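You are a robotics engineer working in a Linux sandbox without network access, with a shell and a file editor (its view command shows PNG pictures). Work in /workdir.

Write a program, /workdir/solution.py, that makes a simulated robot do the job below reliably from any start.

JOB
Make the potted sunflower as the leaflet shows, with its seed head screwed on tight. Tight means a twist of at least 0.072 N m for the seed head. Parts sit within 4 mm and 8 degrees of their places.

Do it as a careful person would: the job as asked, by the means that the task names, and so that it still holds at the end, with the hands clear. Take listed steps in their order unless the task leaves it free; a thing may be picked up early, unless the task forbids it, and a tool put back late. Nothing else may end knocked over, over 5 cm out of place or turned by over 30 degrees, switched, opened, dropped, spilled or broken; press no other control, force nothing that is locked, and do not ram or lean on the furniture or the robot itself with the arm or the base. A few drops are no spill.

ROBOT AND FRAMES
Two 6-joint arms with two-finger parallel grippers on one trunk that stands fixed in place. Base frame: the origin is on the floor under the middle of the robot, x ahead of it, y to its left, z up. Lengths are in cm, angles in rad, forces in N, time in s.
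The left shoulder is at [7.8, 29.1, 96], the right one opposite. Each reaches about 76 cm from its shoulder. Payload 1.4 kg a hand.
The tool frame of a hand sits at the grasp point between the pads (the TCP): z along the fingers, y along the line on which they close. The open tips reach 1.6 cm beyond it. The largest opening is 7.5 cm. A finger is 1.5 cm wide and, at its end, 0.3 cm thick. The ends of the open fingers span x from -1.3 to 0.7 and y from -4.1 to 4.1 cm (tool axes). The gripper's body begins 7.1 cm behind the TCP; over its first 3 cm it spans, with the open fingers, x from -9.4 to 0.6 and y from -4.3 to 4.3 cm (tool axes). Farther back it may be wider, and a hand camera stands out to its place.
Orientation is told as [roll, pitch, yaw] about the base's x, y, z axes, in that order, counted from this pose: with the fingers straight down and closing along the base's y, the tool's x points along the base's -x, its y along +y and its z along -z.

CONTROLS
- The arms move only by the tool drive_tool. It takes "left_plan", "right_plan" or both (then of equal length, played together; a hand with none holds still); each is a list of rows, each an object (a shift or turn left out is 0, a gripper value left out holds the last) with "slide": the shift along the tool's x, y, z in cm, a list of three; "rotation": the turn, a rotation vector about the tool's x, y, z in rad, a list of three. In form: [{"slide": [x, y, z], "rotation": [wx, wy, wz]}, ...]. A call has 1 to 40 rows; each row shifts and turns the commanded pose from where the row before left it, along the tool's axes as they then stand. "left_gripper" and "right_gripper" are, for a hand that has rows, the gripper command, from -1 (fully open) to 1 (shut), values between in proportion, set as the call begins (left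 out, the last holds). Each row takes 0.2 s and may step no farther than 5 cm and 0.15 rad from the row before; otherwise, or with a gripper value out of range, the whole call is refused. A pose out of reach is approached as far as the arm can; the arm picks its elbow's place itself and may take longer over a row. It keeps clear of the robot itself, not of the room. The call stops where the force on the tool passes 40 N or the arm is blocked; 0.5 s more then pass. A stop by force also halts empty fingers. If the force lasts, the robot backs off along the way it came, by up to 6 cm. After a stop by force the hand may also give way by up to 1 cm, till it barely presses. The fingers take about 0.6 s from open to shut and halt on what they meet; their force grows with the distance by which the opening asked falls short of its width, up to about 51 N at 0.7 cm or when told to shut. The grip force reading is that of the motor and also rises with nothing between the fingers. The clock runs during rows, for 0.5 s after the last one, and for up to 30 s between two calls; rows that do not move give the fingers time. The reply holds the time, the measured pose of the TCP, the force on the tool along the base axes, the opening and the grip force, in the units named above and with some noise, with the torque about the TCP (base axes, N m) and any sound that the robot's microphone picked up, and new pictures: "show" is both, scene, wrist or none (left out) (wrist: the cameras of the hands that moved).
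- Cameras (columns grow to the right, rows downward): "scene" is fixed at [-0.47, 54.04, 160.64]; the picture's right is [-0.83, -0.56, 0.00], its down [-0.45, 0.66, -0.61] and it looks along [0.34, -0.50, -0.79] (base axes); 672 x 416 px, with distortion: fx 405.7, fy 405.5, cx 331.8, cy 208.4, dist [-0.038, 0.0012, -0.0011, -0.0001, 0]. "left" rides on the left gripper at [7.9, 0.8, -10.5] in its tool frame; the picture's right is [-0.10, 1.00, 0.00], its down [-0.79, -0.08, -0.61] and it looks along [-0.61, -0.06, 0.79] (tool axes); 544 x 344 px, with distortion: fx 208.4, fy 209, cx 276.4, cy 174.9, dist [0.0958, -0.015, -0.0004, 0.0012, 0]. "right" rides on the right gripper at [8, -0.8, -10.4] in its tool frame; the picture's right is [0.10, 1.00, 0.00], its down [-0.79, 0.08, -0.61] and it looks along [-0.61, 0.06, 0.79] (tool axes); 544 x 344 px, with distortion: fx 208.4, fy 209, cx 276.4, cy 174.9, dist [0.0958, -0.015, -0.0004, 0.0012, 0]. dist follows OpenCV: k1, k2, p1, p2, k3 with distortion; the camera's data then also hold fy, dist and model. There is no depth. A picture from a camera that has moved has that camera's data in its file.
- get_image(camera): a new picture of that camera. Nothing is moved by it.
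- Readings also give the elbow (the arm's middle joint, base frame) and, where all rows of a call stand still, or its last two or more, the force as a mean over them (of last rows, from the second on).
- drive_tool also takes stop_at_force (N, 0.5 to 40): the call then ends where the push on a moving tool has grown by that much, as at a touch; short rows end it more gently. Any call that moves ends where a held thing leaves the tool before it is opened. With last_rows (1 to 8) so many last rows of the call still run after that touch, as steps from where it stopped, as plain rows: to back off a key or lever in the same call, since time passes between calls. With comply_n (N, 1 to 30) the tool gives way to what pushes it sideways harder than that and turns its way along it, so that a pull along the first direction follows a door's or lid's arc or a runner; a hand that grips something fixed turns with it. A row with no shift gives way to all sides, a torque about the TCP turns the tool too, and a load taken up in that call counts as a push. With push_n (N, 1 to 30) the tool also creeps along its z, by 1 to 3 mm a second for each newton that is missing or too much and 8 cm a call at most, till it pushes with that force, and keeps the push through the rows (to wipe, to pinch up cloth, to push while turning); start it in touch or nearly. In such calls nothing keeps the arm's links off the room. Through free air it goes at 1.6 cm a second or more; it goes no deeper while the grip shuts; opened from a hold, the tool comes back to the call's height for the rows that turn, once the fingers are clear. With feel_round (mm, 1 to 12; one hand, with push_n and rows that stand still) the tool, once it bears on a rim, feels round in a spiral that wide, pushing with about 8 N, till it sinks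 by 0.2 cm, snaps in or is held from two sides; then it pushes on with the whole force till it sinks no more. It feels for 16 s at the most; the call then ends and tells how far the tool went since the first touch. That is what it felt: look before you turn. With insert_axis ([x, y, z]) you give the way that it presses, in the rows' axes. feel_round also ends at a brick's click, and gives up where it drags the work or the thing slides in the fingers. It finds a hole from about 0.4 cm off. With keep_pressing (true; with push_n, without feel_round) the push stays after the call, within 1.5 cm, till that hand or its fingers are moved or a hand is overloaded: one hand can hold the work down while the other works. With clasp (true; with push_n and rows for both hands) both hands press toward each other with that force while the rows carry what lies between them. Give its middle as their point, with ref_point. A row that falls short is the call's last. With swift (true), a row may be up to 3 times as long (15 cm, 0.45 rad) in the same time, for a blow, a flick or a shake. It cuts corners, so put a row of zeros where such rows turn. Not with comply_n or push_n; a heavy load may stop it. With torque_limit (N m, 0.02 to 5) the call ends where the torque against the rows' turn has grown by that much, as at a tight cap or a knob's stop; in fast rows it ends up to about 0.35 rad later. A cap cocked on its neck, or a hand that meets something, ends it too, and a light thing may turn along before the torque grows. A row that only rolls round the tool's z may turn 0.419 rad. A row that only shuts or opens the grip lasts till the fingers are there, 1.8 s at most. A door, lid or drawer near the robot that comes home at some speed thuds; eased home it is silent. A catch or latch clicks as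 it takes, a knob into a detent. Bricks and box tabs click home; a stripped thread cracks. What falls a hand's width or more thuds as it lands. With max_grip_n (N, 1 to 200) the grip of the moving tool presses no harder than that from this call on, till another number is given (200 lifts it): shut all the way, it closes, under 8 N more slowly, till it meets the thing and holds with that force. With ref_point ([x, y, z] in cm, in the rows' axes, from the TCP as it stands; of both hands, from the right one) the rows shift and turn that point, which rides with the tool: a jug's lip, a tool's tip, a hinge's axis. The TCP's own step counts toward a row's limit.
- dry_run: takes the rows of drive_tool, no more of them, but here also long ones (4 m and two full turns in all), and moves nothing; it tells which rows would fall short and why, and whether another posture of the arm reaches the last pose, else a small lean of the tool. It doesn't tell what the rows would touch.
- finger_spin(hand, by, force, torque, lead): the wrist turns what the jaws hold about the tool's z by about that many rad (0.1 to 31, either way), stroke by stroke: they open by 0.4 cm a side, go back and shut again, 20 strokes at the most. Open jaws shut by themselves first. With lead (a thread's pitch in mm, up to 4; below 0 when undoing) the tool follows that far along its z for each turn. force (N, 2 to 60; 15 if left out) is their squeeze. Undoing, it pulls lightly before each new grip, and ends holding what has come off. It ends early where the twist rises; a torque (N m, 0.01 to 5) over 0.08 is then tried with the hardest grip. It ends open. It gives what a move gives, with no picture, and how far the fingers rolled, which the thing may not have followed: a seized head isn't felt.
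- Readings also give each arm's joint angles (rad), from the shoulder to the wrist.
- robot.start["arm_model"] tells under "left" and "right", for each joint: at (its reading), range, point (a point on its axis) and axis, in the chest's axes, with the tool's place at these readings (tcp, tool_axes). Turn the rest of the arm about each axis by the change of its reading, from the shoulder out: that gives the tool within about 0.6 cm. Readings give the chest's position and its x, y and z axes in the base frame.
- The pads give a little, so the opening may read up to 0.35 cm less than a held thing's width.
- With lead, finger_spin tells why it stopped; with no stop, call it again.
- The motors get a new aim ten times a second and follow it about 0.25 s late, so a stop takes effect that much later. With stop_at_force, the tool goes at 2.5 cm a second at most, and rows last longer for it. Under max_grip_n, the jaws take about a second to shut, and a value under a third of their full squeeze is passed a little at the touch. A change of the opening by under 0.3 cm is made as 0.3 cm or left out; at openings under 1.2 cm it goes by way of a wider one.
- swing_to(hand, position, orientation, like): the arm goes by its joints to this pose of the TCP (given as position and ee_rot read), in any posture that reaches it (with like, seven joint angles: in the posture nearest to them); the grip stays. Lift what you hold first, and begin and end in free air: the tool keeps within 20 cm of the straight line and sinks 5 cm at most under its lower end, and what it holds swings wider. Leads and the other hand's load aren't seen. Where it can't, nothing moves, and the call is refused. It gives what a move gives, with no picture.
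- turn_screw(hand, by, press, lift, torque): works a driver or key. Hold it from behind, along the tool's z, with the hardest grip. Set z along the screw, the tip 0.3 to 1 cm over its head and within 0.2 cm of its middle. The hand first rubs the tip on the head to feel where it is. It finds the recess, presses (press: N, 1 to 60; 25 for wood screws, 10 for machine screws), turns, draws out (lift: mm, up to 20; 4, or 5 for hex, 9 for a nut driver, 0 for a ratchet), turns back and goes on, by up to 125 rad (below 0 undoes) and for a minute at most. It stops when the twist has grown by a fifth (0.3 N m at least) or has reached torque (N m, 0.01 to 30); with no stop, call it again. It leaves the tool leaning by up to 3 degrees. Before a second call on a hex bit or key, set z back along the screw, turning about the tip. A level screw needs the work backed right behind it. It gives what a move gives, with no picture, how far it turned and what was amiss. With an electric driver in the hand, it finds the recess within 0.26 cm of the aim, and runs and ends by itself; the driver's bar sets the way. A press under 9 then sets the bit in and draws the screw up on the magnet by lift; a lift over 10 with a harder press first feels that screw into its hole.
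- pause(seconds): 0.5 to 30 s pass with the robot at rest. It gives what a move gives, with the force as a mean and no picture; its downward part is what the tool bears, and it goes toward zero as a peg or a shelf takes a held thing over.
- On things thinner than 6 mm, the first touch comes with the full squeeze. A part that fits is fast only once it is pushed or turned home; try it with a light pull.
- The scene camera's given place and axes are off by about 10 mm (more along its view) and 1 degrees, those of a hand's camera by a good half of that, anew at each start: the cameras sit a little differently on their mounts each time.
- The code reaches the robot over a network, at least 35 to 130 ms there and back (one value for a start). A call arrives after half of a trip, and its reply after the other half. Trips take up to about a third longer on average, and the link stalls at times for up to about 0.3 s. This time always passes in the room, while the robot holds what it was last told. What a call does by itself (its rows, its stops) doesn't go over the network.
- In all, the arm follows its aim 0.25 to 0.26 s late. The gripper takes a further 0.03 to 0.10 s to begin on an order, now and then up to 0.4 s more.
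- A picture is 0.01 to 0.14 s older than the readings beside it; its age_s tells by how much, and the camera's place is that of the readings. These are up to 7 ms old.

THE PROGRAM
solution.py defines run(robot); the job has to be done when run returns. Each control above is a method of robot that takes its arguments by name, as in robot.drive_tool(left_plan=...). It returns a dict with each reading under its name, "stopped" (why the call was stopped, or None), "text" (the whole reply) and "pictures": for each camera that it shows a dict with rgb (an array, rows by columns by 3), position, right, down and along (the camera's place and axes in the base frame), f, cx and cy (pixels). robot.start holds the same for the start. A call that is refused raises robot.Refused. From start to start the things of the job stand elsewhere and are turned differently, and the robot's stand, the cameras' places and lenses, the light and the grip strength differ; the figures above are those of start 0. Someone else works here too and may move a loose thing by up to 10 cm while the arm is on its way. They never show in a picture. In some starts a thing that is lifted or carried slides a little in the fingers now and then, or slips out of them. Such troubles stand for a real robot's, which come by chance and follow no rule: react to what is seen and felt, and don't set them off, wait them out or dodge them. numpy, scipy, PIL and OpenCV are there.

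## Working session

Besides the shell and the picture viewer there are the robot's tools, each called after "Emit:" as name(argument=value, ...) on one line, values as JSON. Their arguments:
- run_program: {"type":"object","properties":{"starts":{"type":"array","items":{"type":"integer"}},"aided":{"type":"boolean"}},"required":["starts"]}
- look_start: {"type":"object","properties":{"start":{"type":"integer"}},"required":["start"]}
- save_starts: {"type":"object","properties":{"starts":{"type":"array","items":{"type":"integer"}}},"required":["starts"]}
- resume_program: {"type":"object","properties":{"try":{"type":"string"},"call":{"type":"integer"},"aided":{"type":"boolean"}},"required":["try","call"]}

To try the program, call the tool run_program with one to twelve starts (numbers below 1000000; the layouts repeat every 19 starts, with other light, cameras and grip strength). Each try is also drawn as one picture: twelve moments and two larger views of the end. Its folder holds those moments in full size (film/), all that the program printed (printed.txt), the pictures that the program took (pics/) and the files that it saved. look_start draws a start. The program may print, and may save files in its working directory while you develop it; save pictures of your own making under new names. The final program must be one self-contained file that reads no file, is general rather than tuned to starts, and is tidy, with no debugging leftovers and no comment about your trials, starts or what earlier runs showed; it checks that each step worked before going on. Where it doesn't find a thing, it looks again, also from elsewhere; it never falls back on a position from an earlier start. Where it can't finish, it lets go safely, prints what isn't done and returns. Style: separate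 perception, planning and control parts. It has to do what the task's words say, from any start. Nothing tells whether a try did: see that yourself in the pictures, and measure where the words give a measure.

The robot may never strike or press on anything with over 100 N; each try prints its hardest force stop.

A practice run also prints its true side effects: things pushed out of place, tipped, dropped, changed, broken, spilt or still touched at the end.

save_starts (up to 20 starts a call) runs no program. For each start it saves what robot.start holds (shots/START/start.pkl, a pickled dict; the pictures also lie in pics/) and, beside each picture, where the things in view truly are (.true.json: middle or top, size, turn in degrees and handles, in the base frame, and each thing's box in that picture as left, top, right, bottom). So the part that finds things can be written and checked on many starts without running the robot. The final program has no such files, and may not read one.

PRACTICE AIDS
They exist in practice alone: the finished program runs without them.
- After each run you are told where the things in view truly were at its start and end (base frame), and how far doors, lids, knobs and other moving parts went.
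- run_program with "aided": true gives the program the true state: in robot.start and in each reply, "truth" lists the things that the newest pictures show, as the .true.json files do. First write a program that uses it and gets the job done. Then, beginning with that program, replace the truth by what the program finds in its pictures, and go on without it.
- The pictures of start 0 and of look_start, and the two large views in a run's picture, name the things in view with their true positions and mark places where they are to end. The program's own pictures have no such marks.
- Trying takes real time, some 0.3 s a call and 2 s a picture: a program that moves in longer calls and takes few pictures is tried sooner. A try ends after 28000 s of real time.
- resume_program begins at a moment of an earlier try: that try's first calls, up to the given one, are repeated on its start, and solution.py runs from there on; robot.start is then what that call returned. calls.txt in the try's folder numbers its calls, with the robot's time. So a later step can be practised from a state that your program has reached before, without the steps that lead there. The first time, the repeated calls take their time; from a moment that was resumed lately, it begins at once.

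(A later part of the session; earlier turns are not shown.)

Emit:
run_program(starts=[4,7,11,13,1,10], aided=true)

```text
start 4: the program ran to its end; ended at 89 s after 70 calls; force stops 0; side effects: none; picture: runs/008_start4/film.png
truly, at the start (base frame, cm): plaster-filled flower pot middle [38.2, 4.3, 79.4], turned -103.0 degrees; sunflower stem middle [40.5, -28.5, 85.6], turned -88.0 degrees; leaf pair middle [22.4, -10.5, 76.1], turned 99.0 degrees; calyx middle [40.0, 18.4, 76.4], turned -16.0 degrees; large petal ring middle [37.0, 42.7, 76.6], turned 92.0 degrees; small petal ring middle [36.3, -19.3, 76.6], turned 11.0 degrees; seed head middle [23.9, 36.0, 76.5], turned 95.0 degrees; stem board middle [35.7, -19.6, 76.7], turned -88.0 degrees; tan rubber band middle [60.1, -45.1, 75.1]; white stamen bunch middle [64.9, -42.7, 75.7], turned -90.0 degrees; petal board middle [34.6, 31.0, 75.7], turned -89.0 degrees; green stem wire middle [63.9, -48.1, 75.1], turned -90.0 degrees; green pipe cleaner middle [72.6, -33.2, 75.3]; small lilac petal middle [69.5, -36.2, 76.3], turned -90.0 degrees; large lilac petal middle [71.2, -45.7, 76.6], turned -91.0 degrees; lilac offcut middle [75.8, -31.5, 75.5], turned -90.0 degrees
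truly, at the end (base frame, cm): plaster-filled flower pot middle [38.2, 4.3, 79.4], turned -103.0 degrees; sunflower stem middle [40.5, -28.5, 85.6], turned -88.0 degrees; leaf pair middle [22.4, -10.5, 76.1], turned 99.0 degrees; calyx middle [40.0, 18.4, 76.4], turned -16.0 degrees; large petal ring middle [37.0, 42.7, 76.6], turned 92.0 degrees; small petal ring middle [36.3, -19.3, 76.6], turned 11.0 degrees; seed head middle [23.9, 36.0, 76.5], turned 95.0 degrees; petal board middle [34.6, 31.0, 75.7], turned -89.0 degrees; stem board middle [35.7, -19.6, 76.7], turned -88.0 degrees; green floral tape roll middle [51.0, 44.5, 75.6], turned -90.0 degrees; spare glue stick middle [47.5, 57.0, 75.3], turned -86.0 degrees; sunflower leaflet middle [67.6, 5.7, 87.0], turned -87.0 degrees; pliers middle [54.8, 54.8, 75.8], turned -80.0 degrees; lilac pipe cleaner middle [76.2, -16.4, 77.8]; yellow pipe cleaner flower middle [60.3, 38.1, 76.9], turned -86.0 degrees; lilac pipe cleaner middle [76.2, -16.1, 76.8]
left [-0.14 -0.01 -0.24] [-0.002  0.006 -0.016  0.01  -0.002  0.001]
right [-0.29  0.09  0.18] [-0.002  0.004  0.002 -0.011  0.004  0.001]
left [ 0.12 -0.23  0.35] [ 0.001  0.004  0.001  0.004  0.009 -0.   ]
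right [ 0.23 -0.06 -0.23] [ 0.005  0.003 -0.006  0.002  0.004  0.   ]
left [-0.08  0.29 -0.25] [ 0.004  0.003 -0.006  0.002  0.006  0.007]
right [-0.12  0.01 -0.02] [ 0.004  0.005 -0.009  0.001  0.006  0.003]
left [ 0.09 -0.09  0.03] [-0.007  0.002 -0.004  0.004 -0.009 -0.01 ]
right [ 0.13 -0.04  0.12] [ 0.     0.001 -0.001 -0.001 -0.001 -0.003]
[0.135 0.212 0.368 0.199 0.184 0.186]
[0.163 0.313 0.111 0.204 0.308 0.171]
[0.118 0.158 0.536 0.682 0.602 0.268]
[0.084 0.345 0.521 0.275 0.467 0.587]
[0.497 0.455 0.24  0.236 0.134 0.14 ]
[0.381 0.348 0.181 0.17  0.525 0.359]
[-0.    0.15 -0.23][ 0.08 -0.13  0.13][-0.11  0.1  -0.03][ 0.05 -0.12  0.12][-0.17  0.11 -0.13][ 0.04 -0.16  0.08][-0.03  0.18 -0.02][ 0.09 -0.1   0.02][-0.06  0.16  0.16][ 0.08 -0.15 -0.11]

start 7: the program ran to its end; ended at 87 s after 69 calls; force stops 0; side effects: none; picture: runs/008_start7/film.png
truly, at the start (base frame, cm): plaster-filled flower pot middle [61.1, 2.6, 79.4], turned -83.0 degrees; sunflower stem middle [50.9, -36.4, 85.6], turned -99.0 degrees; leaf pair middle [38.7, -37.1, 76.9], turned -126.0 degrees; calyx middle [56.9, 14.0, 76.4], turned 93.0 degrees; large petal ring middle [47.6, 38.4, 76.6], turned 96.0 degrees; small petal ring middle [45.7, -14.0, 76.6], turned -109.0 degrees; seed head middle [38.9, 11.3, 76.6], turned -100.0 degrees; petal board middle [48.3, 25.5, 75.7], turned -90.0 degrees; stem board middle [47.9, -26.8, 76.7], turned -99.0 degrees
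truly, at the end (base frame, cm): plaster-filled flower pot middle [61.1, 2.6, 79.4], turned -83.0 degrees; sunflower stem middle [50.9, -36.4, 85.6], turned -99.0 degrees; leaf pair middle [38.7, -37.1, 76.9], turned -126.0 degrees; calyx middle [56.9, 14.0, 76.4], turned 93.0 degrees; large petal ring middle [47.6, 38.4, 76.6], turned 96.0 degrees; small petal ring middle [45.7, -14.0, 76.6], turned -109.0 degrees; seed head middle [38.9, 11.3, 76.6], turned -100.0 degrees; petal board middle [48.3, 25.5, 75.7], turned -90.0 degrees; stem board middle [47.9, -26.8, 76.7], turned -99.0 degrees; green floral tape roll middle [66.0, 39.5, 75.6], turned -90.0 degrees; spare glue stick middle [62.5, 52.0, 75.3], turned -86.0 degrees; sunflower leaflet middle [80.1, 0.6, 87.0], turned -96.0 degrees
left [ 0.09 -0.04  0.02] [-0.002 -0.005  0.005 -0.002 -0.     0.001]
right [ 0.06 -0.02 -0.17] [-0.001 -0.002 -0.005  0.007 -0.002  0.002]
left [-0.29  0.   -0.33] [-0.003  0.001 -0.014  0.007  0.008 -0.004]
right [-0.23  0.01  0.05] [ 0.     0.005 -0.01   0.005  0.004 -0.018]
left [ 0.11 -0.03  0.24] [-0.003 -0.003 -0.001 -0.001  0.006  0.   ]
right [ 0.02 -0.04  0.05] [ 0.     0.    -0.002 -0.002  0.005  0.003]
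left [0.01 0.1  0.09] [-0.005 -0.002  0.002 -0.002 -0.005 -0.007]
right [-0.23 -0.09  0.02] [-0.001  0.01  -0.01  -0.    -0.007 -0.004]
[0.153 0.106 0.126 0.189 0.162 0.183]
[0.078 0.189 0.259 0.255 0.236 0.119]
[0.198 0.225 0.41  0.129 0.27  0.181]
[0.084 0.166 0.204 0.173 0.065 0.131]
[0.286 0.232 0.233 0.069 0.147 0.213]
[0.146 0.146 0.04  0.21  0.296 0.271]
[ 0.01 -0.09 -0.04][-0.13  0.1   0.04][ 0.14 -0.06 -0.13][-0.13  0.1  -0.04][ 0.07 -0.15 -0.23][-0.02  0.11  0.17][ 0.04 -0.09  0.16][-0.09  0.12 -0.31][ 0.11 -0.11  0.03][-0.04  0.12  0.26]

start 11: the program ran to its end; ended at 82 s after 69 calls; force stops 0; side effects: none; picture: runs/008_start11/film.png
truly, at the start (base frame, cm): plaster-filled flower pot middle [45.6, -9.8, 79.4], turned -93.0 degrees; sunflower stem middle [35.0, -47.5, 85.6], turned -93.0 degrees; leaf pair middle [23.5, -44.5, 76.9], turned -178.0 degrees; calyx middle [37.1, 2.5, 76.4], turned 42.0 degrees; large petal ring middle [27.2, 22.6, 76.6], turned -75.0 degrees; small petal ring middle [31.2, -34.2, 76.6], turned 73.0 degrees; seed head middle [40.6, 19.8, 76.7], turned 57.0 degrees; spare glue stick middle [47.5, 42.0, 75.3], turned -86.0 degrees; stem board middle [31.0, -38.2, 76.7], turned -93.0 degrees; pliers middle [54.8, 39.8, 75.8], turned -80.0 degrees; green floral tape roll middle [51.0, 29.5, 75.6], turned -90.0 degrees; petal board middle [33.2, 14.2, 75.7], turned -87.0 degrees; sunflower leaflet middle [63.9, -9.8, 87.0], turned -84.0 degrees
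truly, at the end (base frame, cm): plaster-filled flower pot middle [45.6, -9.8, 79.4], turned -93.0 degrees; sunflower stem middle [35.0, -47.5, 85.6], turned -93.0 degrees; leaf pair middle [23.5, -44.5, 76.9], turned -178.0 degrees; calyx middle [37.1, 2.5, 76.4], turned 42.0 degrees; large petal ring middle [27.2, 22.6, 76.6], turned -75.0 degrees; small petal ring middle [31.2, -34.2, 76.6], turned 73.0 degrees; seed head middle [40.6, 19.8, 76.7], turned 57.0 degrees; spare glue stick middle [47.5, 42.0, 75.3], turned -86.0 degrees; green floral tape roll middle [51.0, 29.5, 75.6], turned -90.0 degrees; sunflower leaflet middle [63.9, -9.8, 87.0], turned -84.0 degrees; pliers middle [54.8, 39.8, 75.8], turned -80.0 degrees; petal board middle [33.2, 14.2, 75.7], turned -87.0 degrees; stem board middle [31.0, -38.2, 76.7], turned -93.0 degrees; desk lamp middle [71.4, 37.5, 97.8], turned -62.0 degrees; pink pipe cleaner flower middle [60.8, 13.0, 76.9], turned -84.0 degrees
left [-0.18 -0.11 -0.11] [-0.001  0.004 -0.009  0.002  0.005  0.   ]
right [-0.18 -0.02 -0.18] [-0.002  0.007 -0.015  0.007 -0.005 -0.001]
left [-0.01 -0.17 -0.07] [-0.006  0.    -0.008  0.004 -0.001 -0.022]
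right [0.04 0.27 0.24] [-0.001  0.005 -0.003  0.005  0.013  0.018]
left [-0.03  0.19  0.06] [-0.001 -0.002 -0.002 -0.006  0.005 -0.006]
right [ 0.03 -0.29 -0.16] [ 0.     0.001 -0.004 -0.003 -0.003 -0.001]
left [0.04 0.25 0.11] [-0.     0.002 -0.001 -0.002 -0.006  0.001]
right [0.14 0.02 0.02] [-0.001  0.004 -0.007  0.006 -0.002 -0.003]
[0.29  0.166 0.279 0.316 0.524 0.368]
[0.407 0.498 0.178 0.229 0.354 0.284]
[0.075 0.213 0.27  0.39  0.537 0.477]
[0.238 0.089 0.298 0.141 0.2   0.166]
[0.428 0.289 0.131 0.229 0.122 0.265]
[0.222 0.084 0.324 0.207 0.24  0.137]
[-0.04 -0.15 -0.17][0.01 0.1  0.13][ 0.1  -0.    0.17][-0.01 -0.02 -0.13][ 0.02 -0.05 -0.12][-0.13  0.08  0.07][ 0.09 -0.08 -0.16][-0.15  0.2   0.11][ 0.11 -0.19  0.08][ 0.04 -0.01  0.1 ]

start 13: the program ran to its end; ended at 83 s after 70 calls; force stops 0; side effects: none; picture: runs/008_start13/film.png
truly, at the start (base frame, cm): plaster-filled flower pot middle [54.0, 11.6, 79.4], turned 51.0 degrees; sunflower stem middle [51.4, -20.6, 85.6], turned -90.0 degrees; leaf pair middle [40.4, -24.7, 76.9], turned -171.0 degrees; calyx middle [33.8, 25.6, 76.1], turned 148.0 degrees; large petal ring middle [36.7, 50.3, 76.6], turned 122.0 degrees; small petal ring middle [52.2, -10.7, 76.6], turned -35.0 degrees; seed head middle [35.5, 37.6, 76.7], turned -160.0 degrees; stem board middle [46.9, -11.6, 76.7], turned -90.0 degrees; petal board middle [42.3, 39.0, 75.7], turned -81.0 degrees; glue gun plug middle [30.8, -45.0, 60.0], turned -90.0 degrees; tan rubber band middle [70.1, -40.1, 75.1]; white stamen bunch middle [74.9, -37.7, 75.7], turned -90.0 degrees; green stem wire middle [73.9, -43.1, 75.1], turned -90.0 degrees; glue gun cord middle [48.7, -53.6, 55.7]; large lilac petal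 middle [81.2, -40.7, 76.6], turned -91.0 degrees; small lilac petal middle [79.5, -31.2, 76.3], turned -90.0 degrees
truly, at the end (base frame, cm): plaster-filled flower pot middle [54.0, 11.6, 79.4], turned 51.0 degrees; sunflower stem middle [51.4, -20.6, 85.6], turned -90.0 degrees; leaf pair middle [40.4, -24.7, 76.9], turned -171.0 degrees; calyx middle [33.8, 25.6, 76.1], turned 148.0 degrees; large petal ring middle [36.7, 50.3, 76.6], turned 122.0 degrees; small petal ring middle [52.2, -10.7, 76.6], turned -35.0 degrees; seed head middle [35.5, 37.6, 76.7], turned -160.0 degrees; petal board middle [42.3, 39.0, 75.7], turned -81.0 degrees; stem board middle [46.9, -11.6, 76.7], turned -90.0 degrees; green floral tape roll middle [61.0, 49.5, 75.6], turned -90.0 degrees; sunflower leaflet middle [73.3, 9.7, 87.0], turned -89.0 degrees; spare glue stick middle [57.5, 62.0, 75.3], turned -86.0 degrees
left [-0.03  0.05 -0.2 ] [ 0.001  0.003 -0.011  0.009  0.     0.003]
right [-0.26  0.04 -0.19] [-0.003  0.008 -0.007 -0.002 -0.002 -0.004]
left [-0.01 -0.21  0.12] [-0.004 -0.    -0.003  0.006 -0.002 -0.006]
right [0.06 0.24 0.01] [-0.002 -0.004  0.006 -0.007  0.011  0.   ]
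left [-0.12  0.15 -0.09] [-0.003  0.001 -0.005  0.001 -0.003 -0.005]
right [-0.12 -0.19 -0.17] [-0.004  0.003 -0.009  0.     0.002  0.002]
left [0.07 0.02 0.19] [-0.005  0.001  0.002 -0.003 -0.006 -0.005]
right [ 0.22 -0.25  0.26] [-0.002  0.002  0.001  0.002 -0.006 -0.004]
[0.22  0.125 0.149 0.265 0.199 0.335]
[0.429 0.129 0.075 0.344 0.501 0.354]
[0.109 0.096 0.186 0.175 0.137 0.145]
[0.165 0.131 0.271 0.505 0.324 0.191]
[0.132 0.138 0.255 0.317 0.138 0.234]
[0.063 0.108 0.136 0.163 0.196 0.163]
[-0.24  0.15 -0.21][ 0.  0. -0.][-0.01  0.08 -0.07][ 0.01 -0.08  0.04][-0.09  0.19 -0.04][ 0.1  -0.19 -0.2 ][-0.04 -0.02  0.14][-0.08  0.03 -0.09][ 0.17 -0.14  0.15][0.03 0.08 0.14]

start 1: the program ran to its end; ended at 83 s after 69 calls; force stops 0; side effects: none; picture: runs/008_start1/film.png
truly, at the start (base frame, cm): plaster-filled flower pot middle [55.5, 7.5, 79.4], turned 14.0 degrees; sunflower stem middle [54.0, -25.0, 85.6], turned -87.0 degrees; leaf pair middle [39.2, -27.2, 76.7], turned -59.0 degrees; calyx middle [37.2, 34.0, 76.2], turned 30.0 degrees; large petal ring middle [50.3, 32.1, 76.7], turned 103.0 degrees; small petal ring middle [53.9, -18.3, 76.6], turned 0.0 degrees; seed head middle [37.2, 18.7, 76.6], turned -43.0 degrees; glue gun plug middle [35.8, -50.0, 60.0], turned -90.0 degrees; petal board middle [47.2, 30.5, 75.7], turned -90.0 degrees; stem board middle [49.1, -16.3, 76.7], turned -87.0 degrees
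truly, at the end (base frame, cm): plaster-filled flower pot middle [55.5, 7.5, 79.4], turned 14.0 degrees; sunflower stem middle [54.0, -25.0, 85.6], turned -87.0 degrees; leaf pair middle [39.2, -27.2, 76.7], turned -59.0 degrees; calyx middle [37.2, 34.0, 76.2], turned 30.0 degrees; large petal ring middle [50.3, 32.1, 76.7], turned 103.0 degrees; small petal ring middle [53.9, -18.3, 76.6], turned 0.0 degrees; seed head middle [37.2, 18.7, 76.6], turned -43.0 degrees; petal board middle [47.2, 30.5, 75.7], turned -90.0 degrees; stem board middle [49.1, -16.3, 76.7], turned -87.0 degrees; green floral tape roll middle [66.0, 44.5, 75.6], turned -90.0 degrees; spare glue stick middle [62.5, 57.0, 75.3], turned -86.0 degrees
left [-0.16  0.03  0.05] [ 0.003  0.005 -0.004 -0.002  0.004  0.005]
right [-0.01 -0.01 -0.11] [ 0.001 -0.001 -0.004  0.003  0.    -0.001]
left [-0.21  0.1  -0.24] [ 0.001  0.003 -0.012 -0.004  0.003  0.002]
right [-0.33 -0.15 -0.06] [ 0.003  0.002 -0.01  -0.005  0.012  0.01 ]
left [ 0.15 -0.08  0.23] [ 0.006  0.001 -0.001 -0.008  0.011  0.004]
right [0.16 0.22 0.09] [-0.001 -0.    -0.006  0.001  0.005  0.   ]
left [ 0.19  0.1  -0.03] [ 0.001  0.003 -0.005  0.007 -0.002 -0.004]
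right [ 0.08 -0.12  0.15] [-0.003  0.004 -0.006  0.006 -0.004 -0.005]
[0.118 0.109 0.101 0.136 0.147 0.237]
[0.303 0.172 0.04  0.152 0.054 0.141]
[0.078 0.111 0.192 0.327 0.083 0.275]
[0.141 0.175 0.11  0.132 0.13  0.181]
[0.388 0.08  0.092 0.142 0.039 0.101]
[0.203 0.252 0.25  0.018 0.352 0.219]
[-0.1  -0.12 -0.14][-0.02 -0.    0.07][0.08 0.04 0.18][ 0.13 -0.08 -0.16][0.04 0.   0.05][-0.12  0.13 -0.08][-0.03  0.03 -0.1 ][-0.06  0.13  0.02][-0.01 -0.16 -0.06][-0.    0.19  0.09]

start 10: the program ran to its end; ended at 88 s after 69 calls; force stops 0; side effects: none; picture: runs/008_start10/film.png
truly, at the start (base frame, cm): plaster-filled flower pot middle [53.6, -1.7, 79.4], turned 105.0 degrees; sunflower stem middle [54.0, -38.9, 85.6], turned -74.0 degrees; leaf pair middle [51.2, -31.5, 76.9], turned -130.0 degrees; calyx middle [47.8, 12.0, 76.4], turned -90.0 degrees; large petal ring middle [39.6, 35.3, 76.4], turned 116.0 degrees; small petal ring middle [54.2, -17.6, 76.4], turned -79.0 degrees; seed head middle [40.2, 13.8, 76.7], turned -22.0 degrees; petal board middle [43.3, 20.5, 75.7], turned -90.0 degrees; stem board middle [47.2, -31.5, 76.7], turned -74.0 degrees; glue gun plug middle [30.8, -60.0, 60.0], turned -90.0 degrees; green floral tape roll middle [61.0, 34.5, 75.6], turned -90.0 degrees
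truly, at the end (base frame, cm): plaster-filled flower pot middle [53.6, -1.7, 79.4], turned 105.0 degrees; sunflower stem middle [54.0, -38.9, 85.6], turned -74.0 degrees; leaf pair middle [51.2, -31.5, 76.9], turned -130.0 degrees; calyx middle [47.8, 12.0, 76.4], turned -90.0 degrees; large petal ring middle [39.6, 35.3, 76.4], turned 116.0 degrees; small petal ring middle [54.2, -17.6, 76.4], turned -79.0 degrees; seed head middle [40.2, 13.8, 76.7], turned -22.0 degrees; petal board middle [43.3, 20.5, 75.7], turned -90.0 degrees; spare glue stick middle [57.5, 47.0, 75.3], turned -86.0 degrees; stem board middle [47.2, -31.5, 76.7], turned -74.0 degrees; green floral tape roll middle [61.0, 34.5, 75.6], turned -90.0 degrees; sunflower leaflet middle [74.8, -6.5, 87.0], turned -91.0 degrees; pliers middle [64.8, 44.8, 75.8], turned -80.0 degrees
left [-0.12 -0.05 -0.08] [-0.003  0.001 -0.005 -0.    -0.003 -0.005]
right [ 0.15  0.17 -0.06] [-0.006 -0.006  0.004  0.002  0.    -0.005]
left [-0.1   0.05 -0.03] [ 0.004  0.001 -0.006 -0.003  0.012  0.003]
right [-0.32 -0.08  0.04] [-0.006  0.007 -0.007  0.002  0.007 -0.006]
left [ 0.14 -0.05 -0.  ] [ 0.003 -0.004 -0.002 -0.002  0.007  0.005]
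right [ 0.21 -0.32 -0.13] [ 0.003 -0.    -0.004 -0.001  0.004  0.002]
left [0.17 0.19 0.24] [ 0.003 -0.006  0.009 -0.004 -0.002  0.001]
right [0.06 0.01 0.03] [-0.001  0.001 -0.005  0.003 -0.003 -0.006]
[0.197 0.317 0.189 0.059 0.129 0.131]
[0.11  0.035 0.076 0.14  0.283 0.344]
[0.183 0.254 0.082 0.149 0.22  0.221]
[0.22  0.264 0.241 0.093 0.323 0.052]
[0.205 0.305 0.23  0.207 0.203 0.064]
[0.178 0.118 0.215 0.212 0.395 0.139]
[ 0.08 -0.02 -0.05][-0.06  0.09  0.07][ 0.02 -0.08 -0.05][-0.05  0.18  0.1 ][ 0.06 -0.1  -0.13][-0.07  0.02 -0.02][ 0.06 -0.09 -0.01][-0.12  0.1  -0.03][ 0.03 -0.09  0.16][-0.11 -0.02 -0.12]
```

```bash
cd /workdir; ls; ls dev runs; cat dev/p0_head.py
```

```text
dev
pics
runs
shots
solution.py
start0
v
dev:
base0.py
base1.py
base2.py
fitkin.py
kin0.py
ortho.py
p0_head.py
p1_control.py
p2_tmp.py
sfm.py
t.py
tile.py

runs:
002_start2
003_start2
004_start2
005_start7
006_start0
008_start1
008_start10
008_start11
008_start13
008_start4
008_start7
"""Builds the potted sunflower: stem, leaf pair, calyx, large ring, small ring, seed head.

Lengths are in cm and angles in rad, in the robot's base frame.  The file has five parts:
geometry, control (moving the arms), perception (pictures to poses), planning (poses that
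are in reach and clear of things) and the job itself.
"""
from dataclasses import dataclass

import cv2
import numpy as np
from scipy.spatial.transform import Rotation


class Trouble(Exception):
    """A step of the job could not be done."""


# =============================================================================== geometry

UP = np.array([0.0, 0.0, 1.0])
FINGERS_DOWN = np.diag([-1.0, 1.0, -1.0])


def length(v):
    return np.linalg.norm(v, axis=-1)


def unit(v):
    v = np.asarray(v, float)
    return v / np.maximum(length(v), 1e-12)[..., None]


def wrap(angle, period=2 * np.pi):
    return (angle + period / 2) % period - period / 2


def level(heading):
    """The horizontal unit vector(s) with this heading."""
    return np.stack([np.cos(heading), np.sin(heading), np.zeros_like(heading)], axis=-1)


def heading_of(v):
    return np.arctan2(v[..., 1], v[..., 0])


def angle_between(a, b):
    return np.arctan2(length(np.cross(a, b)), np.sum(np.multiply(a, b), axis=-1))


def turn(vector):
    return Rotation.from_rotvec(vector).as_matrix()


def turn_vector(matrix):
    return Rotation.from_matrix(matrix).as_rotvec()


def turn_onto(a, b):
    """The smallest rotation that takes direction a to direction b."""
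    return turn(unit(np.cross(a, b)) * angle_between(a, b))


def frame(rotation=np.eye(3), origin=(0.0, 0.0, 0.0)):
    """A 4 x 4 pose from its axes and origin."""
    pose = np.eye(4)
    pose[:3, :3], pose[:3, 3] = rotation, origin
    return pose


def inverse(pose):
    return np.linalg.inv(pose)


def apply(pose, points):
    return np.asarray(points) @ np.swapaxes(pose[..., :3, :3], -1, -2) + (
        pose[..., None, :3, 3] if pose.ndim > 2 else pose[:3, 3])


def shifted(pose, shift):
    return frame(origin=shift) @ pose


def turned_about(pose, point, rotation):
    return frame(rotation, point - rotation @ point) @ pose


def upright(point, yaw=0.0):
    return frame(turn(UP * yaw), point)


def hand_frame(point, heading, pitch, roll=0.0):
    """A tool pose whose fingers are lifted from straight down by pitch, toward heading."""
    return frame(turn(UP * heading) @ turn([0, -pitch, 0]) @ FINGERS_DOWN @ turn(UP * roll), point)


def between(a, b, step=1.0, angle_step=0.06):
    """Poses along the straight way from a to b, without a and with b."""
    swing = turn_vector(b[:3, :3] @ a[:3, :3].T)
    shift = b[:3, 3] - a[:3, 3]
    count = max(1, int(np.ceil(max(length(shift) / step, length(swing) / angle_step))))
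    return np.array([frame(turn(swing * s) @ a[:3, :3], a[:3, 3] + shift * s)
                     for s in np.arange(1, count + 1) / count])


class Chain:
    """The six turning joints of one arm, as the robot's arm model gives them."""

    JOINTS = [0, 1, 3, 4, 5, 6]

    def __init__(self, start, name):
        model = start["arm_model"][name]
        chest = frame(np.transpose(start["chest axes"]), start["chest position"])
        self.rest = np.array(model["at"])[self.JOINTS]
        self.low, self.high = np.array(model["range"])[self.JOINTS].T
        self.points = apply(chest, np.array(model["point"])[self.JOINTS])
        self.axes = unit(np.array(model["axis"])[self.JOINTS] @ chest[:3, :3].T)
        self.cross = np.cross(np.eye(3), self.axes[:, None, :])
        tool = chest @ frame(np.transpose(model["tool_axes"]), model["tcp"])
        self.tool = frame(turn(turn_vector(tool[:3, :3])), tool[:3, 3])

    def links(self, q):
        """Tool poses and the joints' points and axes for joint angles of shape (..., 6)."""
        q = np.asarray(q, float)
        pose = np.broadcast_to(np.eye(4), q.shape[:-1] + (4, 4))
        points, axes = [], []
        for j, (point, axis, cross) in enumerate(zip(self.points, self.axes, self.cross)):
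            points.append(pose[..., :3, :3] @ point + pose[..., :3, 3])
            axes.append(pose[..., :3, :3] @ axis)
            angle = (q[..., j] - self.rest[j])[..., None, None]
            rotation = np.eye(3) + np.sin(angle) * cross + (1 - np.cos(angle)) * (cross @ cross)
            joint = np.zeros(pose.shape)
            joint[..., :3, :3], joint[..., :3, 3], joint[..., 3, 3] = rotation, point - rotation @ point, 1
            pose = pose @ joint
        return pose @ self.tool, np.stack(points, -2), np.stack(axes, -2)

    def forward(self, q):
        return self.links(q)[0]

    def linearised(self, q, goal):
        """The tool's miss of goal (shift, turn) and its Jacobian."""
        pose, points, axes = self.links(q)
        tip = pose[..., :3, 3]
        swing = turn_vector(goal[..., :3, :3] @ np.swapaxes(pose[..., :3, :3], -1, -2))
        jacobian = np.concatenate([np.cross(axes, tip[..., None, :] - points), axes], -1)
        return np.concatenate([goal[..., :3, 3] - tip, swing], -1), np.swapaxes(jacobian, -1, -2)

    def solve(self, goal, seed, low, high):
        """Joint angles within low and high for poses of shape (..., 4, 4), and which arrive."""
        scale = np.array([1, 1, 1, 20, 20, 20.0])
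        q = np.broadcast_to(seed, goal.shape[:-2] + (6,))
        for _ in range(40):
            miss, jacobian = self.linearised(q, goal)
            miss, jacobian = miss * scale, jacobian * scale[:, None]
            if np.all(length(miss) < 0.002):
                break
            back = np.swapaxes(jacobian, -1, -2)
            step = np.linalg.solve(back @ jacobian + 0.3 * np.eye(6), back @ miss[..., None])[..., 0]
            step /= np.maximum(1, np.abs(step).max(-1, keepdims=True) / 0.3)
            q = np.clip(q + step, low, high)
        return q, length(miss) < 0.05
```

```bash
cd /workdir; cat dev/p1_control.py dev/p2_tmp.py; cat dev/tile.py dev/ortho.py
```

```text
# ================================================================================ control

FULL_OPENING = 7.5
DEAD_BAND = np.array([0.006, 0.018, 0.017, 0.012, 0.010, 0.010])  # friction lag of each joint
JOINT_MARGIN = np.array([0.05, 0.05, 0.25, 0.045, 0.05, 0.05])


class Arm:
    """One arm: its readings, its calibration and the aim that its motors were last given."""

    def __init__(self, start, name):
        self.name = name
        self.side = 1 if name == "left" else -1
        self.chain = Chain(start, name)
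        self.base = self.chain.points[0]
        self.read(start)
        self.aim = self.q.copy()
        self.bias = np.zeros(6)          # aim minus angle, friction aside
        self.way = np.zeros(6)           # the way each joint was last driven
        self.offsets = np.zeros(6)       # true joint angles minus their readings
        self.given_mount = inverse(self.chain.forward(self.q)) @ camera_frame(start["pictures"][name])
        self.mount = self.given_mount    # the camera, from the end of the chain
        self.grip = inverse(self.mount)  # the point between the pads, from the camera

    def read(self, reply):
        """Takes in a reply; the finely read tool pose sharpens the rounded joint angles."""
        q = np.array(reply[self.name + "_joint angles"])[Chain.JOINTS]
        axes = Rotation.from_euler("xyz", reply[self.name + "_ee_rot"]).as_matrix() @ FINGERS_DOWN
        miss, jacobian = self.chain.linearised(q, frame(axes, reply[self.name + "_position"]))
        weight = np.array([100, 100, 100, 2000, 2000, 2000.0])
        system = np.vstack([jacobian * weight[:, None], 1000 * np.eye(6)])
        self.q = q + np.linalg.lstsq(system, np.r_[miss * weight, np.zeros(6)], rcond=None)[0]
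        self.opening = reply[self.name + "_grip_width"]
        self.force = np.array(reply.get(self.name + "_mean force", reply[self.name + "_ft_force"]))
        self.moment = np.array(reply[self.name + "_moment"])

    def camera_at(self, q):
        return self.chain.forward(q + self.offsets) @ self.mount

    def pose_at(self, q):
        return self.camera_at(q) @ self.grip

    @property
    def pose(self):
        return self.pose_at(self.q)

    def heading_to(self, point):
        return heading_of(np.asarray(point) - self.base)

    def solve(self, poses, seed=None):
        """Joint readings that put the fingers at these poses, and which poses are in reach."""
        goal = poses @ inverse(self.mount @ self.grip)
        low, high = self.chain.low + JOINT_MARGIN, self.chain.high - JOINT_MARGIN
        seed = self.q if seed is None else seed
        q, arrived = self.chain.solve(goal, seed + self.offsets, low + self.offsets, high + self.offsets)
        return q - self.offsets, arrived

    def joints_for(self, poses):
        q, arrived = self.solve(poses)
        if not np.all(arrived):
            raise Trouble(f"a pose is out of the {self.name} arm's reach")
        return q

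    def aims_for(self, path):
        """Motor aims that lead each joint by its friction lag along a path of joint angles."""
        aims, at, way, aim = [], self.q.copy(), self.way.copy(), self.aim.copy()
        for q in path:
            moves = np.abs(q - at) > np.where(np.sign(q - at) == way, 0.0002, 0.0006)
            reverses = moves & (np.sign(q - at) != way)
            way = np.where(moves, np.sign(q - at), way)
            if not aims and reverses.any():
                aims.append(np.where(reverses, at + 0.8 * way * DEAD_BAND + self.bias, aim))
            aim = np.where(moves, q + way * DEAD_BAND + self.bias, aim)
            at = np.where(moves, q, at)
            aims.append(aim)
        self.way = way
        return aims

    def rows_for(self, aims):
        """drive_tool rows that take the motors' aim through these joint angles."""
        poses = self.chain.forward(np.array([self.aim, *aims]))
        self.aim = np.array(aims[-1])
        return [{"slide": step[:3, 3].tolist(), "rotation": turn_vector(step[:3, :3]).tolist()}
                for step in inverse(poses[:-1]) @ poses[1:]]

    def learn_lag(self):
        """After a move through free air, what a joint falls short by is added to its next aim."""
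        seen = self.aim - self.q - self.way * DEAD_BAND
        self.bias = np.where(self.way != 0, np.clip(seen, -0.05, 0.05), self.bias)


class Body:
    """Sends the calls to the robot and keeps both arms up to date."""

    def __init__(self, robot):
        self.robot = robot
        self.left, self.right = Arm(robot.start, "left"), Arm(robot.start, "right")
        self.arms = (self.left, self.right)

    def other(self, arm):
        return self.right if arm is self.left else self.left

    def drive(self, paths, rest=1, free=True, **options):
        """Plays joint paths, one row a point, together; tells whether all rows were run."""
        aims = {arm: arm.aims_for(path) for arm, path in paths.items()}
        count = max(map(len, aims.values())) + rest
        aims = {arm: some + [some[-1]] * (count - len(some)) for arm, some in aims.items()}
        for first in range(0, count, 40):
            plans = {arm.name + "_plan": arm.rows_for(some[first:first + 40]) for arm, some in aims.items()}
            reply = self.robot.drive_tool(**plans, **options)
            for arm in self.arms:
                arm.read(reply)
            if reply["stopped"] or "out of reach" in reply["text"]:
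                for arm in paths:
                    arm.aim, arm.way = arm.q + arm.bias, np.zeros(6)
                return False
        if free:
            for arm in paths:
                arm.learn_lag()
        return True

    def travel(self, routes, speed=3.0, **options):
        """Moves by the joints through waypoints of joint angles, easing in and out."""
        paths = {}
        for arm, route in routes.items():
            corners = np.array([arm.q, *route])
            dense = np.vstack([np.linspace(a, b, 20, endpoint=False) for a, b in zip(corners, corners[1:])]
                              + [corners[-1]])
            steps = inverse(arm.chain.forward(dense[:-1])) @ arm.chain.forward(dense[1:])
            cost = np.maximum(length(steps[:, :3, 3]), 30 * length(turn_vector(steps[:, :3, :3])))
            along = np.r_[0, np.cumsum(cost + 1e-9)]
            count = int(np.ceil(1.3 * along[-1] / speed))
            share = np.arange(1, count + 1) / count
            share -= 0.3 * np.sin(2 * np.pi * share) / (2 * np.pi)
            paths[arm] = np.transpose([np.interp(share * along[-1], along, joint) for joint in dense.T])
        return self.drive(paths, **options)

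    def slide(self, arm, goal, speed=1.0, **options):
        """Moves the fingers in a straight line to goal."""
        return self.drive({arm: arm.joints_for(between(arm.pose, goal, speed))}, **options)

    def settle(self, arm, goal, within=0.04, tries=8):
        """Nudges the fingers until the readings put them at goal; gives the remaining miss."""
        for _ in range(tries):
            if length(arm.pose[:3, 3] - goal[:3, 3]) < within:
                break
            self.drive({arm: [arm.joints_for(goal)]})
        return length(arm.pose[:3, 3] - goal[:3, 3])

    def set_opening(self, arm, opening, squeeze=200):
        command = float(np.clip(1 - 2 * opening / FULL_OPENING, -1, 1))
        self.drive({arm: [arm.q]}, rest=4, free=False, max_grip_n=squeeze, **{arm.name + "_gripper": command})

    def look(self, arm):
        return View(self.robot.get_image(camera=arm.name)["pictures"][arm.name], arm)


def camera_frame(picture):
    axes = np.transpose([picture["right"], picture["down"], picture["along"]])
    return frame(turn(turn_vector(axes)), picture["position"])
class View:
    def __init__(s,p,arm):
        s.p=p; LOG.append(dict(pic=p,arm=arm.name,q=arm.q.copy(),opening=arm.opening,way=arm.way.copy()))
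LOG=[]
SURVEY=((24,0.0,100,0.0,0.0),(27,0.65,100,0.15,0.0),(34,0.55,100,0.55,-0.55),(28,-0.25,99,0.4,0.65))
def survey_pose(arm,r,az,z,pitch,dy):
    h=-arm.side*az
    return hand_frame(np.r_[(arm.base+r*level(h))[:2],z],h-arm.side*dy,pitch)
def run(robot):
    import pickle
    b=Body(robot)
    for arm in b.arms:
        p=arm.pose[:3,3]
        if p[2]<98: b.slide(arm,hand_frame([p[0],p[1],100],0,0.35),2)
    for i,s in enumerate(SURVEY):
        b.travel({a:[a.joints_for(survey_pose(a,*s))] for a in b.arms},rest=2)
        for a in b.arms:
            print(a.name,np.round(a.pose[:3,3]-survey_pose(a,*s)[:3,3],2),np.round(a.bias,3)); b.look(a)
    for a in b.arms:
        b.set_opening(a,2.5); b.look(a); b.set_opening(a,0); b.look(a); b.set_opening(a,7.5)
    a=b.right; rng=np.random.default_rng(0)
    g=hand_frame([40,-5,103],0.6,0.5); b.travel({a:[a.joints_for(g)]})
    for k in range(6):
        E=[]
        for i in range(6):
            b.settle(a,g,0.0,1); E.append(length(a.pose[:3,3]-g[:3,3]))
        print(np.round(E,3)); g=shifted(g,rng.normal(0,0.3,3))
    for k in range(10):
        g=shifted(g,[0,0,-0.25]); b.drive({a:[a.joints_for(g)]}); print(np.round(a.pose[:3,3]-g[:3,3],2),end='')
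    pickle.dump((robot.start,LOG),open('log.pkl','wb'))
import sys,cv2,numpy as np
# tile.py out scale cols files...   (hand pictures are turned upright)
out,sc,cols=sys.argv[1],float(sys.argv[2]),int(sys.argv[3])
ims=[]
for f in sys.argv[4:]:
    crop=None
    if ':' in f: f,c=f.split(':'); crop=[int(v) for v in c.split(',')]
    i=cv2.imread(f)
    if 'left' in f or 'right' in f: i=i[::-1,::-1]
    if crop: i=i[crop[1]:crop[3],crop[0]:crop[2]]
    i=cv2.resize(i,None,fx=sc,fy=sc,interpolation=cv2.INTER_CUBIC)
    cv2.putText(i,f.split('/')[-1][:-4],(3,14),0,0.5,(0,255,255),1)
    ims.append(i)
H=max(i.shape[0] for i in ims);W=max(i.shape[1] for i in ims)
ims=[cv2.copyMakeBorder(i,0,H-i.shape[0],0,W-i.shape[1],0) for i in ims]
while len(ims)%cols: ims.append(np.zeros_like(ims[0]))
cv2.imwrite(out,np.vstack([np.hstack(ims[i:i+cols]) for i in range(0,len(ims),cols)]))
from sfm import *
def ortho(v,O,U,W,ur,wr,s=60,R=None,c=None):
    "rectified picture of plane O+u U+w W, with a grid"
    u=np.arange(ur[0],ur[1],1/s); w=np.arange(wr[1],wr[0],-1/s); uu,ww=np.meshgrid(u,w)
    X=O+uu.reshape(-1,1)*U+ww.reshape(-1,1)*W
    uv,_=proj(v['pic'],X,v['Rt'] if R is None else R,v['ct'] if c is None else c); uv=uv.reshape(*uu.shape,2).astype(np.float32)
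    im=cv2.remap(v['pic']['rgb'][...,::-1].copy(),uv[...,0],uv[...,1],cv2.INTER_CUBIC)
    im=(255*(im/255.)**0.75).astype(np.uint8)
    for a in np.arange(np.ceil(ur[0]*2)/2,ur[1],0.5):
        x=int(round((a-ur[0])*s)); cv2.line(im,(x,0),(x,12 if a%1==0 else 6),(0,255,255),1)
        if a%(1 if s>30 else 2)==0: cv2.putText(im,'%d'%a,(x+2,22),0,0.4,(0,255,255))
    for a in np.arange(np.ceil(wr[0]*2)/2,wr[1],0.5):
        y=int(round((wr[1]-a)*s)); cv2.line(im,(0,y),(14 if a%1==0 else 7,y),(0,255,255),1)
        if a%(1 if s>30 else 2)==0: cv2.putText(im,'%d'%a,(14,y+4),0,0.4,(0,255,255))
    return im
def hcat(ims):
    H=max(i.shape[0] for i in ims); return np.hstack([cv2.copyMakeBorder(i,0,H-i.shape[0],0,4,0) for i in ims])
def vcat(ims):
    W=max(i.shape[1] for i in ims); return np.vstack([cv2.copyMakeBorder(i,0,4,0,W-i.shape[1],0) for i in ims])
if __name__=='__main__':
    V,T=pickle.load(open('../runs/006_start0/sfm.pkl','rb')); D={v['i']:v for v in V if v['i']}
    ims=[]
    O=np.array([49.2,-27.7,75.8])
    for i,wr in ((51,(10,20.5)),(52,(10,20.5)),(53,(10,20.5)),(53,(4,14.5)),(54,(0,10.5)),(33,(0,10.5)),(32,(0,10.5))):
        v=D[i]; d=O-v['ct']; U=np.cross(d,[0,0,1]); U/=np.linalg.norm(U)
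        ims.append(ortho(v,O,U,np.array([0,0,1]),(-1.5,1.5),wr,70))
    top=[ortho(D[i],np.array([53.8,5.6,83.5]),np.array([0,-1,0]),np.array([1,0,0]),(-2.2,2.2),(-2.2,2.2),85) for i in (43,44,45,47)]
    cv2.imwrite('../v/a.png',vcat([hcat(ims),hcat(top)]))
```

```bash
cd /workdir; ls start0/pics runs/008_start4 runs/008_start4/pics; cat shots/0/pics/000_scene.true.json | head -c 3500; cd dev; python tile.py ../v/a.png 1.0 3 ../runs/008_start1/pics/*left* | true
```

```text
runs/008_start4:
calls.txt
film
film.png
log.pkl
pics
printed.txt
solution.py

runs/008_start4/pics:
000_left.json
000_left.png
000_right.json
000_right.png
000_scene.json
000_scene.png
004_left.json
004_left.png
005_right.json
005_right.png
007_left.json
007_left.png
008_right.json
008_right.png
011_left.json
011_left.png
012_right.json
012_right.png
014_left.json
014_left.png
015_right.json
015_right.png
018_left.json
018_left.png
020_left.json
020_left.png
024_right.json
024_right.png
026_right.json
026_right.png

start0/pics:
000_left.json
000_left.png
000_right.json
000_right.png
000_scene.json
000_scene.png
{"time_s": 0.0, "things": [{"name": "plaster-filled flower pot", "centre": [53.8, 5.6, 79.4], "size": [11.4, 11.4, 8.8], "yaw": 78.0, "tilt": 0, "foot_top_z": [75.0, 83.8], "box": [242, 159, 285, 208]}, {"name": "sunflower stem", "centre": [49.2, -27.7, 85.6], "size": [1.7, 1.7, 19.6], "yaw": -81.0, "tilt": 0, "foot_top_z": [75.8, 95.4], "box": [348, 77, 353, 112]}, {"name": "leaf pair", "centre": [41.5, -31.4, 76.9], "size": [14.4, 3.4, 2.2], "yaw": -75.0, "tilt": 0, "foot_top_z": [75.8, 78.0], "box": [374, 116, 386, 131]}, {"name": "calyx", "centre": [46.3, 27.9, 76.4], "size": [6.4, 5.7, 1.2], "yaw": -73.0, "tilt": 0, "foot_top_z": [75.8, 77.0], "box": [218, 256, 245, 279]}, {"name": "large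 petal ring", "centre": [33.9, 37.6, 76.6], "size": [12.4, 12.4, 1.7], "yaw": 8.0, "tilt": 0, "foot_top_z": [75.8, 77.5], "box": [213, 300, 273, 357]}, {"name": "small petal ring", "centre": [42.6, -14.9, 76.6], "size": [9.2, 8.8, 1.7], "yaw": 26.0, "tilt": 0, "foot_top_z": [75.8, 77.5]}, {"name": "seed head", "centre": [33.6, 19.8, 76.7], "size": [4.0, 4.0, 1.9], "yaw": 76.0, "tilt": 0, "foot_top_z": [75.8, 77.7], "box": [287, 260, 305, 277]}, {"name": "petal board", "centre": [40.9, 30.8, 75.7], "size": [27.0, 19.0, 1.5], "yaw": -92.0, "tilt": 0, "foot_top_z": [75.0, 76.5], "box": [168, 230, 311, 364]}, {"name": "stem board", "centre": [43.3, -19.5, 76.7], "size": [27.0, 19.0, 3.5], "yaw": -81.0, "tilt": 0, "foot_top_z": [75.0, 78.5], "box": [318, 134, 396, 191]}, {"name": "glue gun plug", "centre": [30.8, -50.0, 60.0], "size": [3.6, 2.0, 4.5], "yaw": -90.0, "tilt": 90, "foot_top_z": [59.0, 61.0], "box": [423, 146, 434, 159]}]}Traceback (most recent call last):
  File "/workdir/dev/tile.py", line 9, in <module>
    if 'left' in f or 'right' in f: i=i[::-1,::-1]
                                      ~^^^^^^^^^^^
TypeError: 'NoneType' object is not subscriptable
```

View /workdir/start0/pics/000_scene.png

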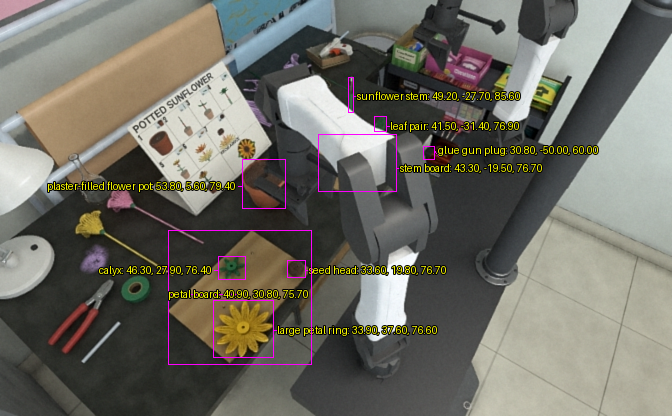

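```bash
cd /workdir/dev; P=../runs/008_start1/pics; python tile.py ../v/a.png 0.9 3 $P/0*_left.png $P/0*_right.png; ls $P | grep png
```

```text
000_left.png
000_right.png
000_scene.png
002_left.png
003_right.png
006_left.png
007_right.png
009_left.png
010_right.png
013_left.png
014_right.png
016_left.png
018_left.png
022_right.png
024_right.png
```

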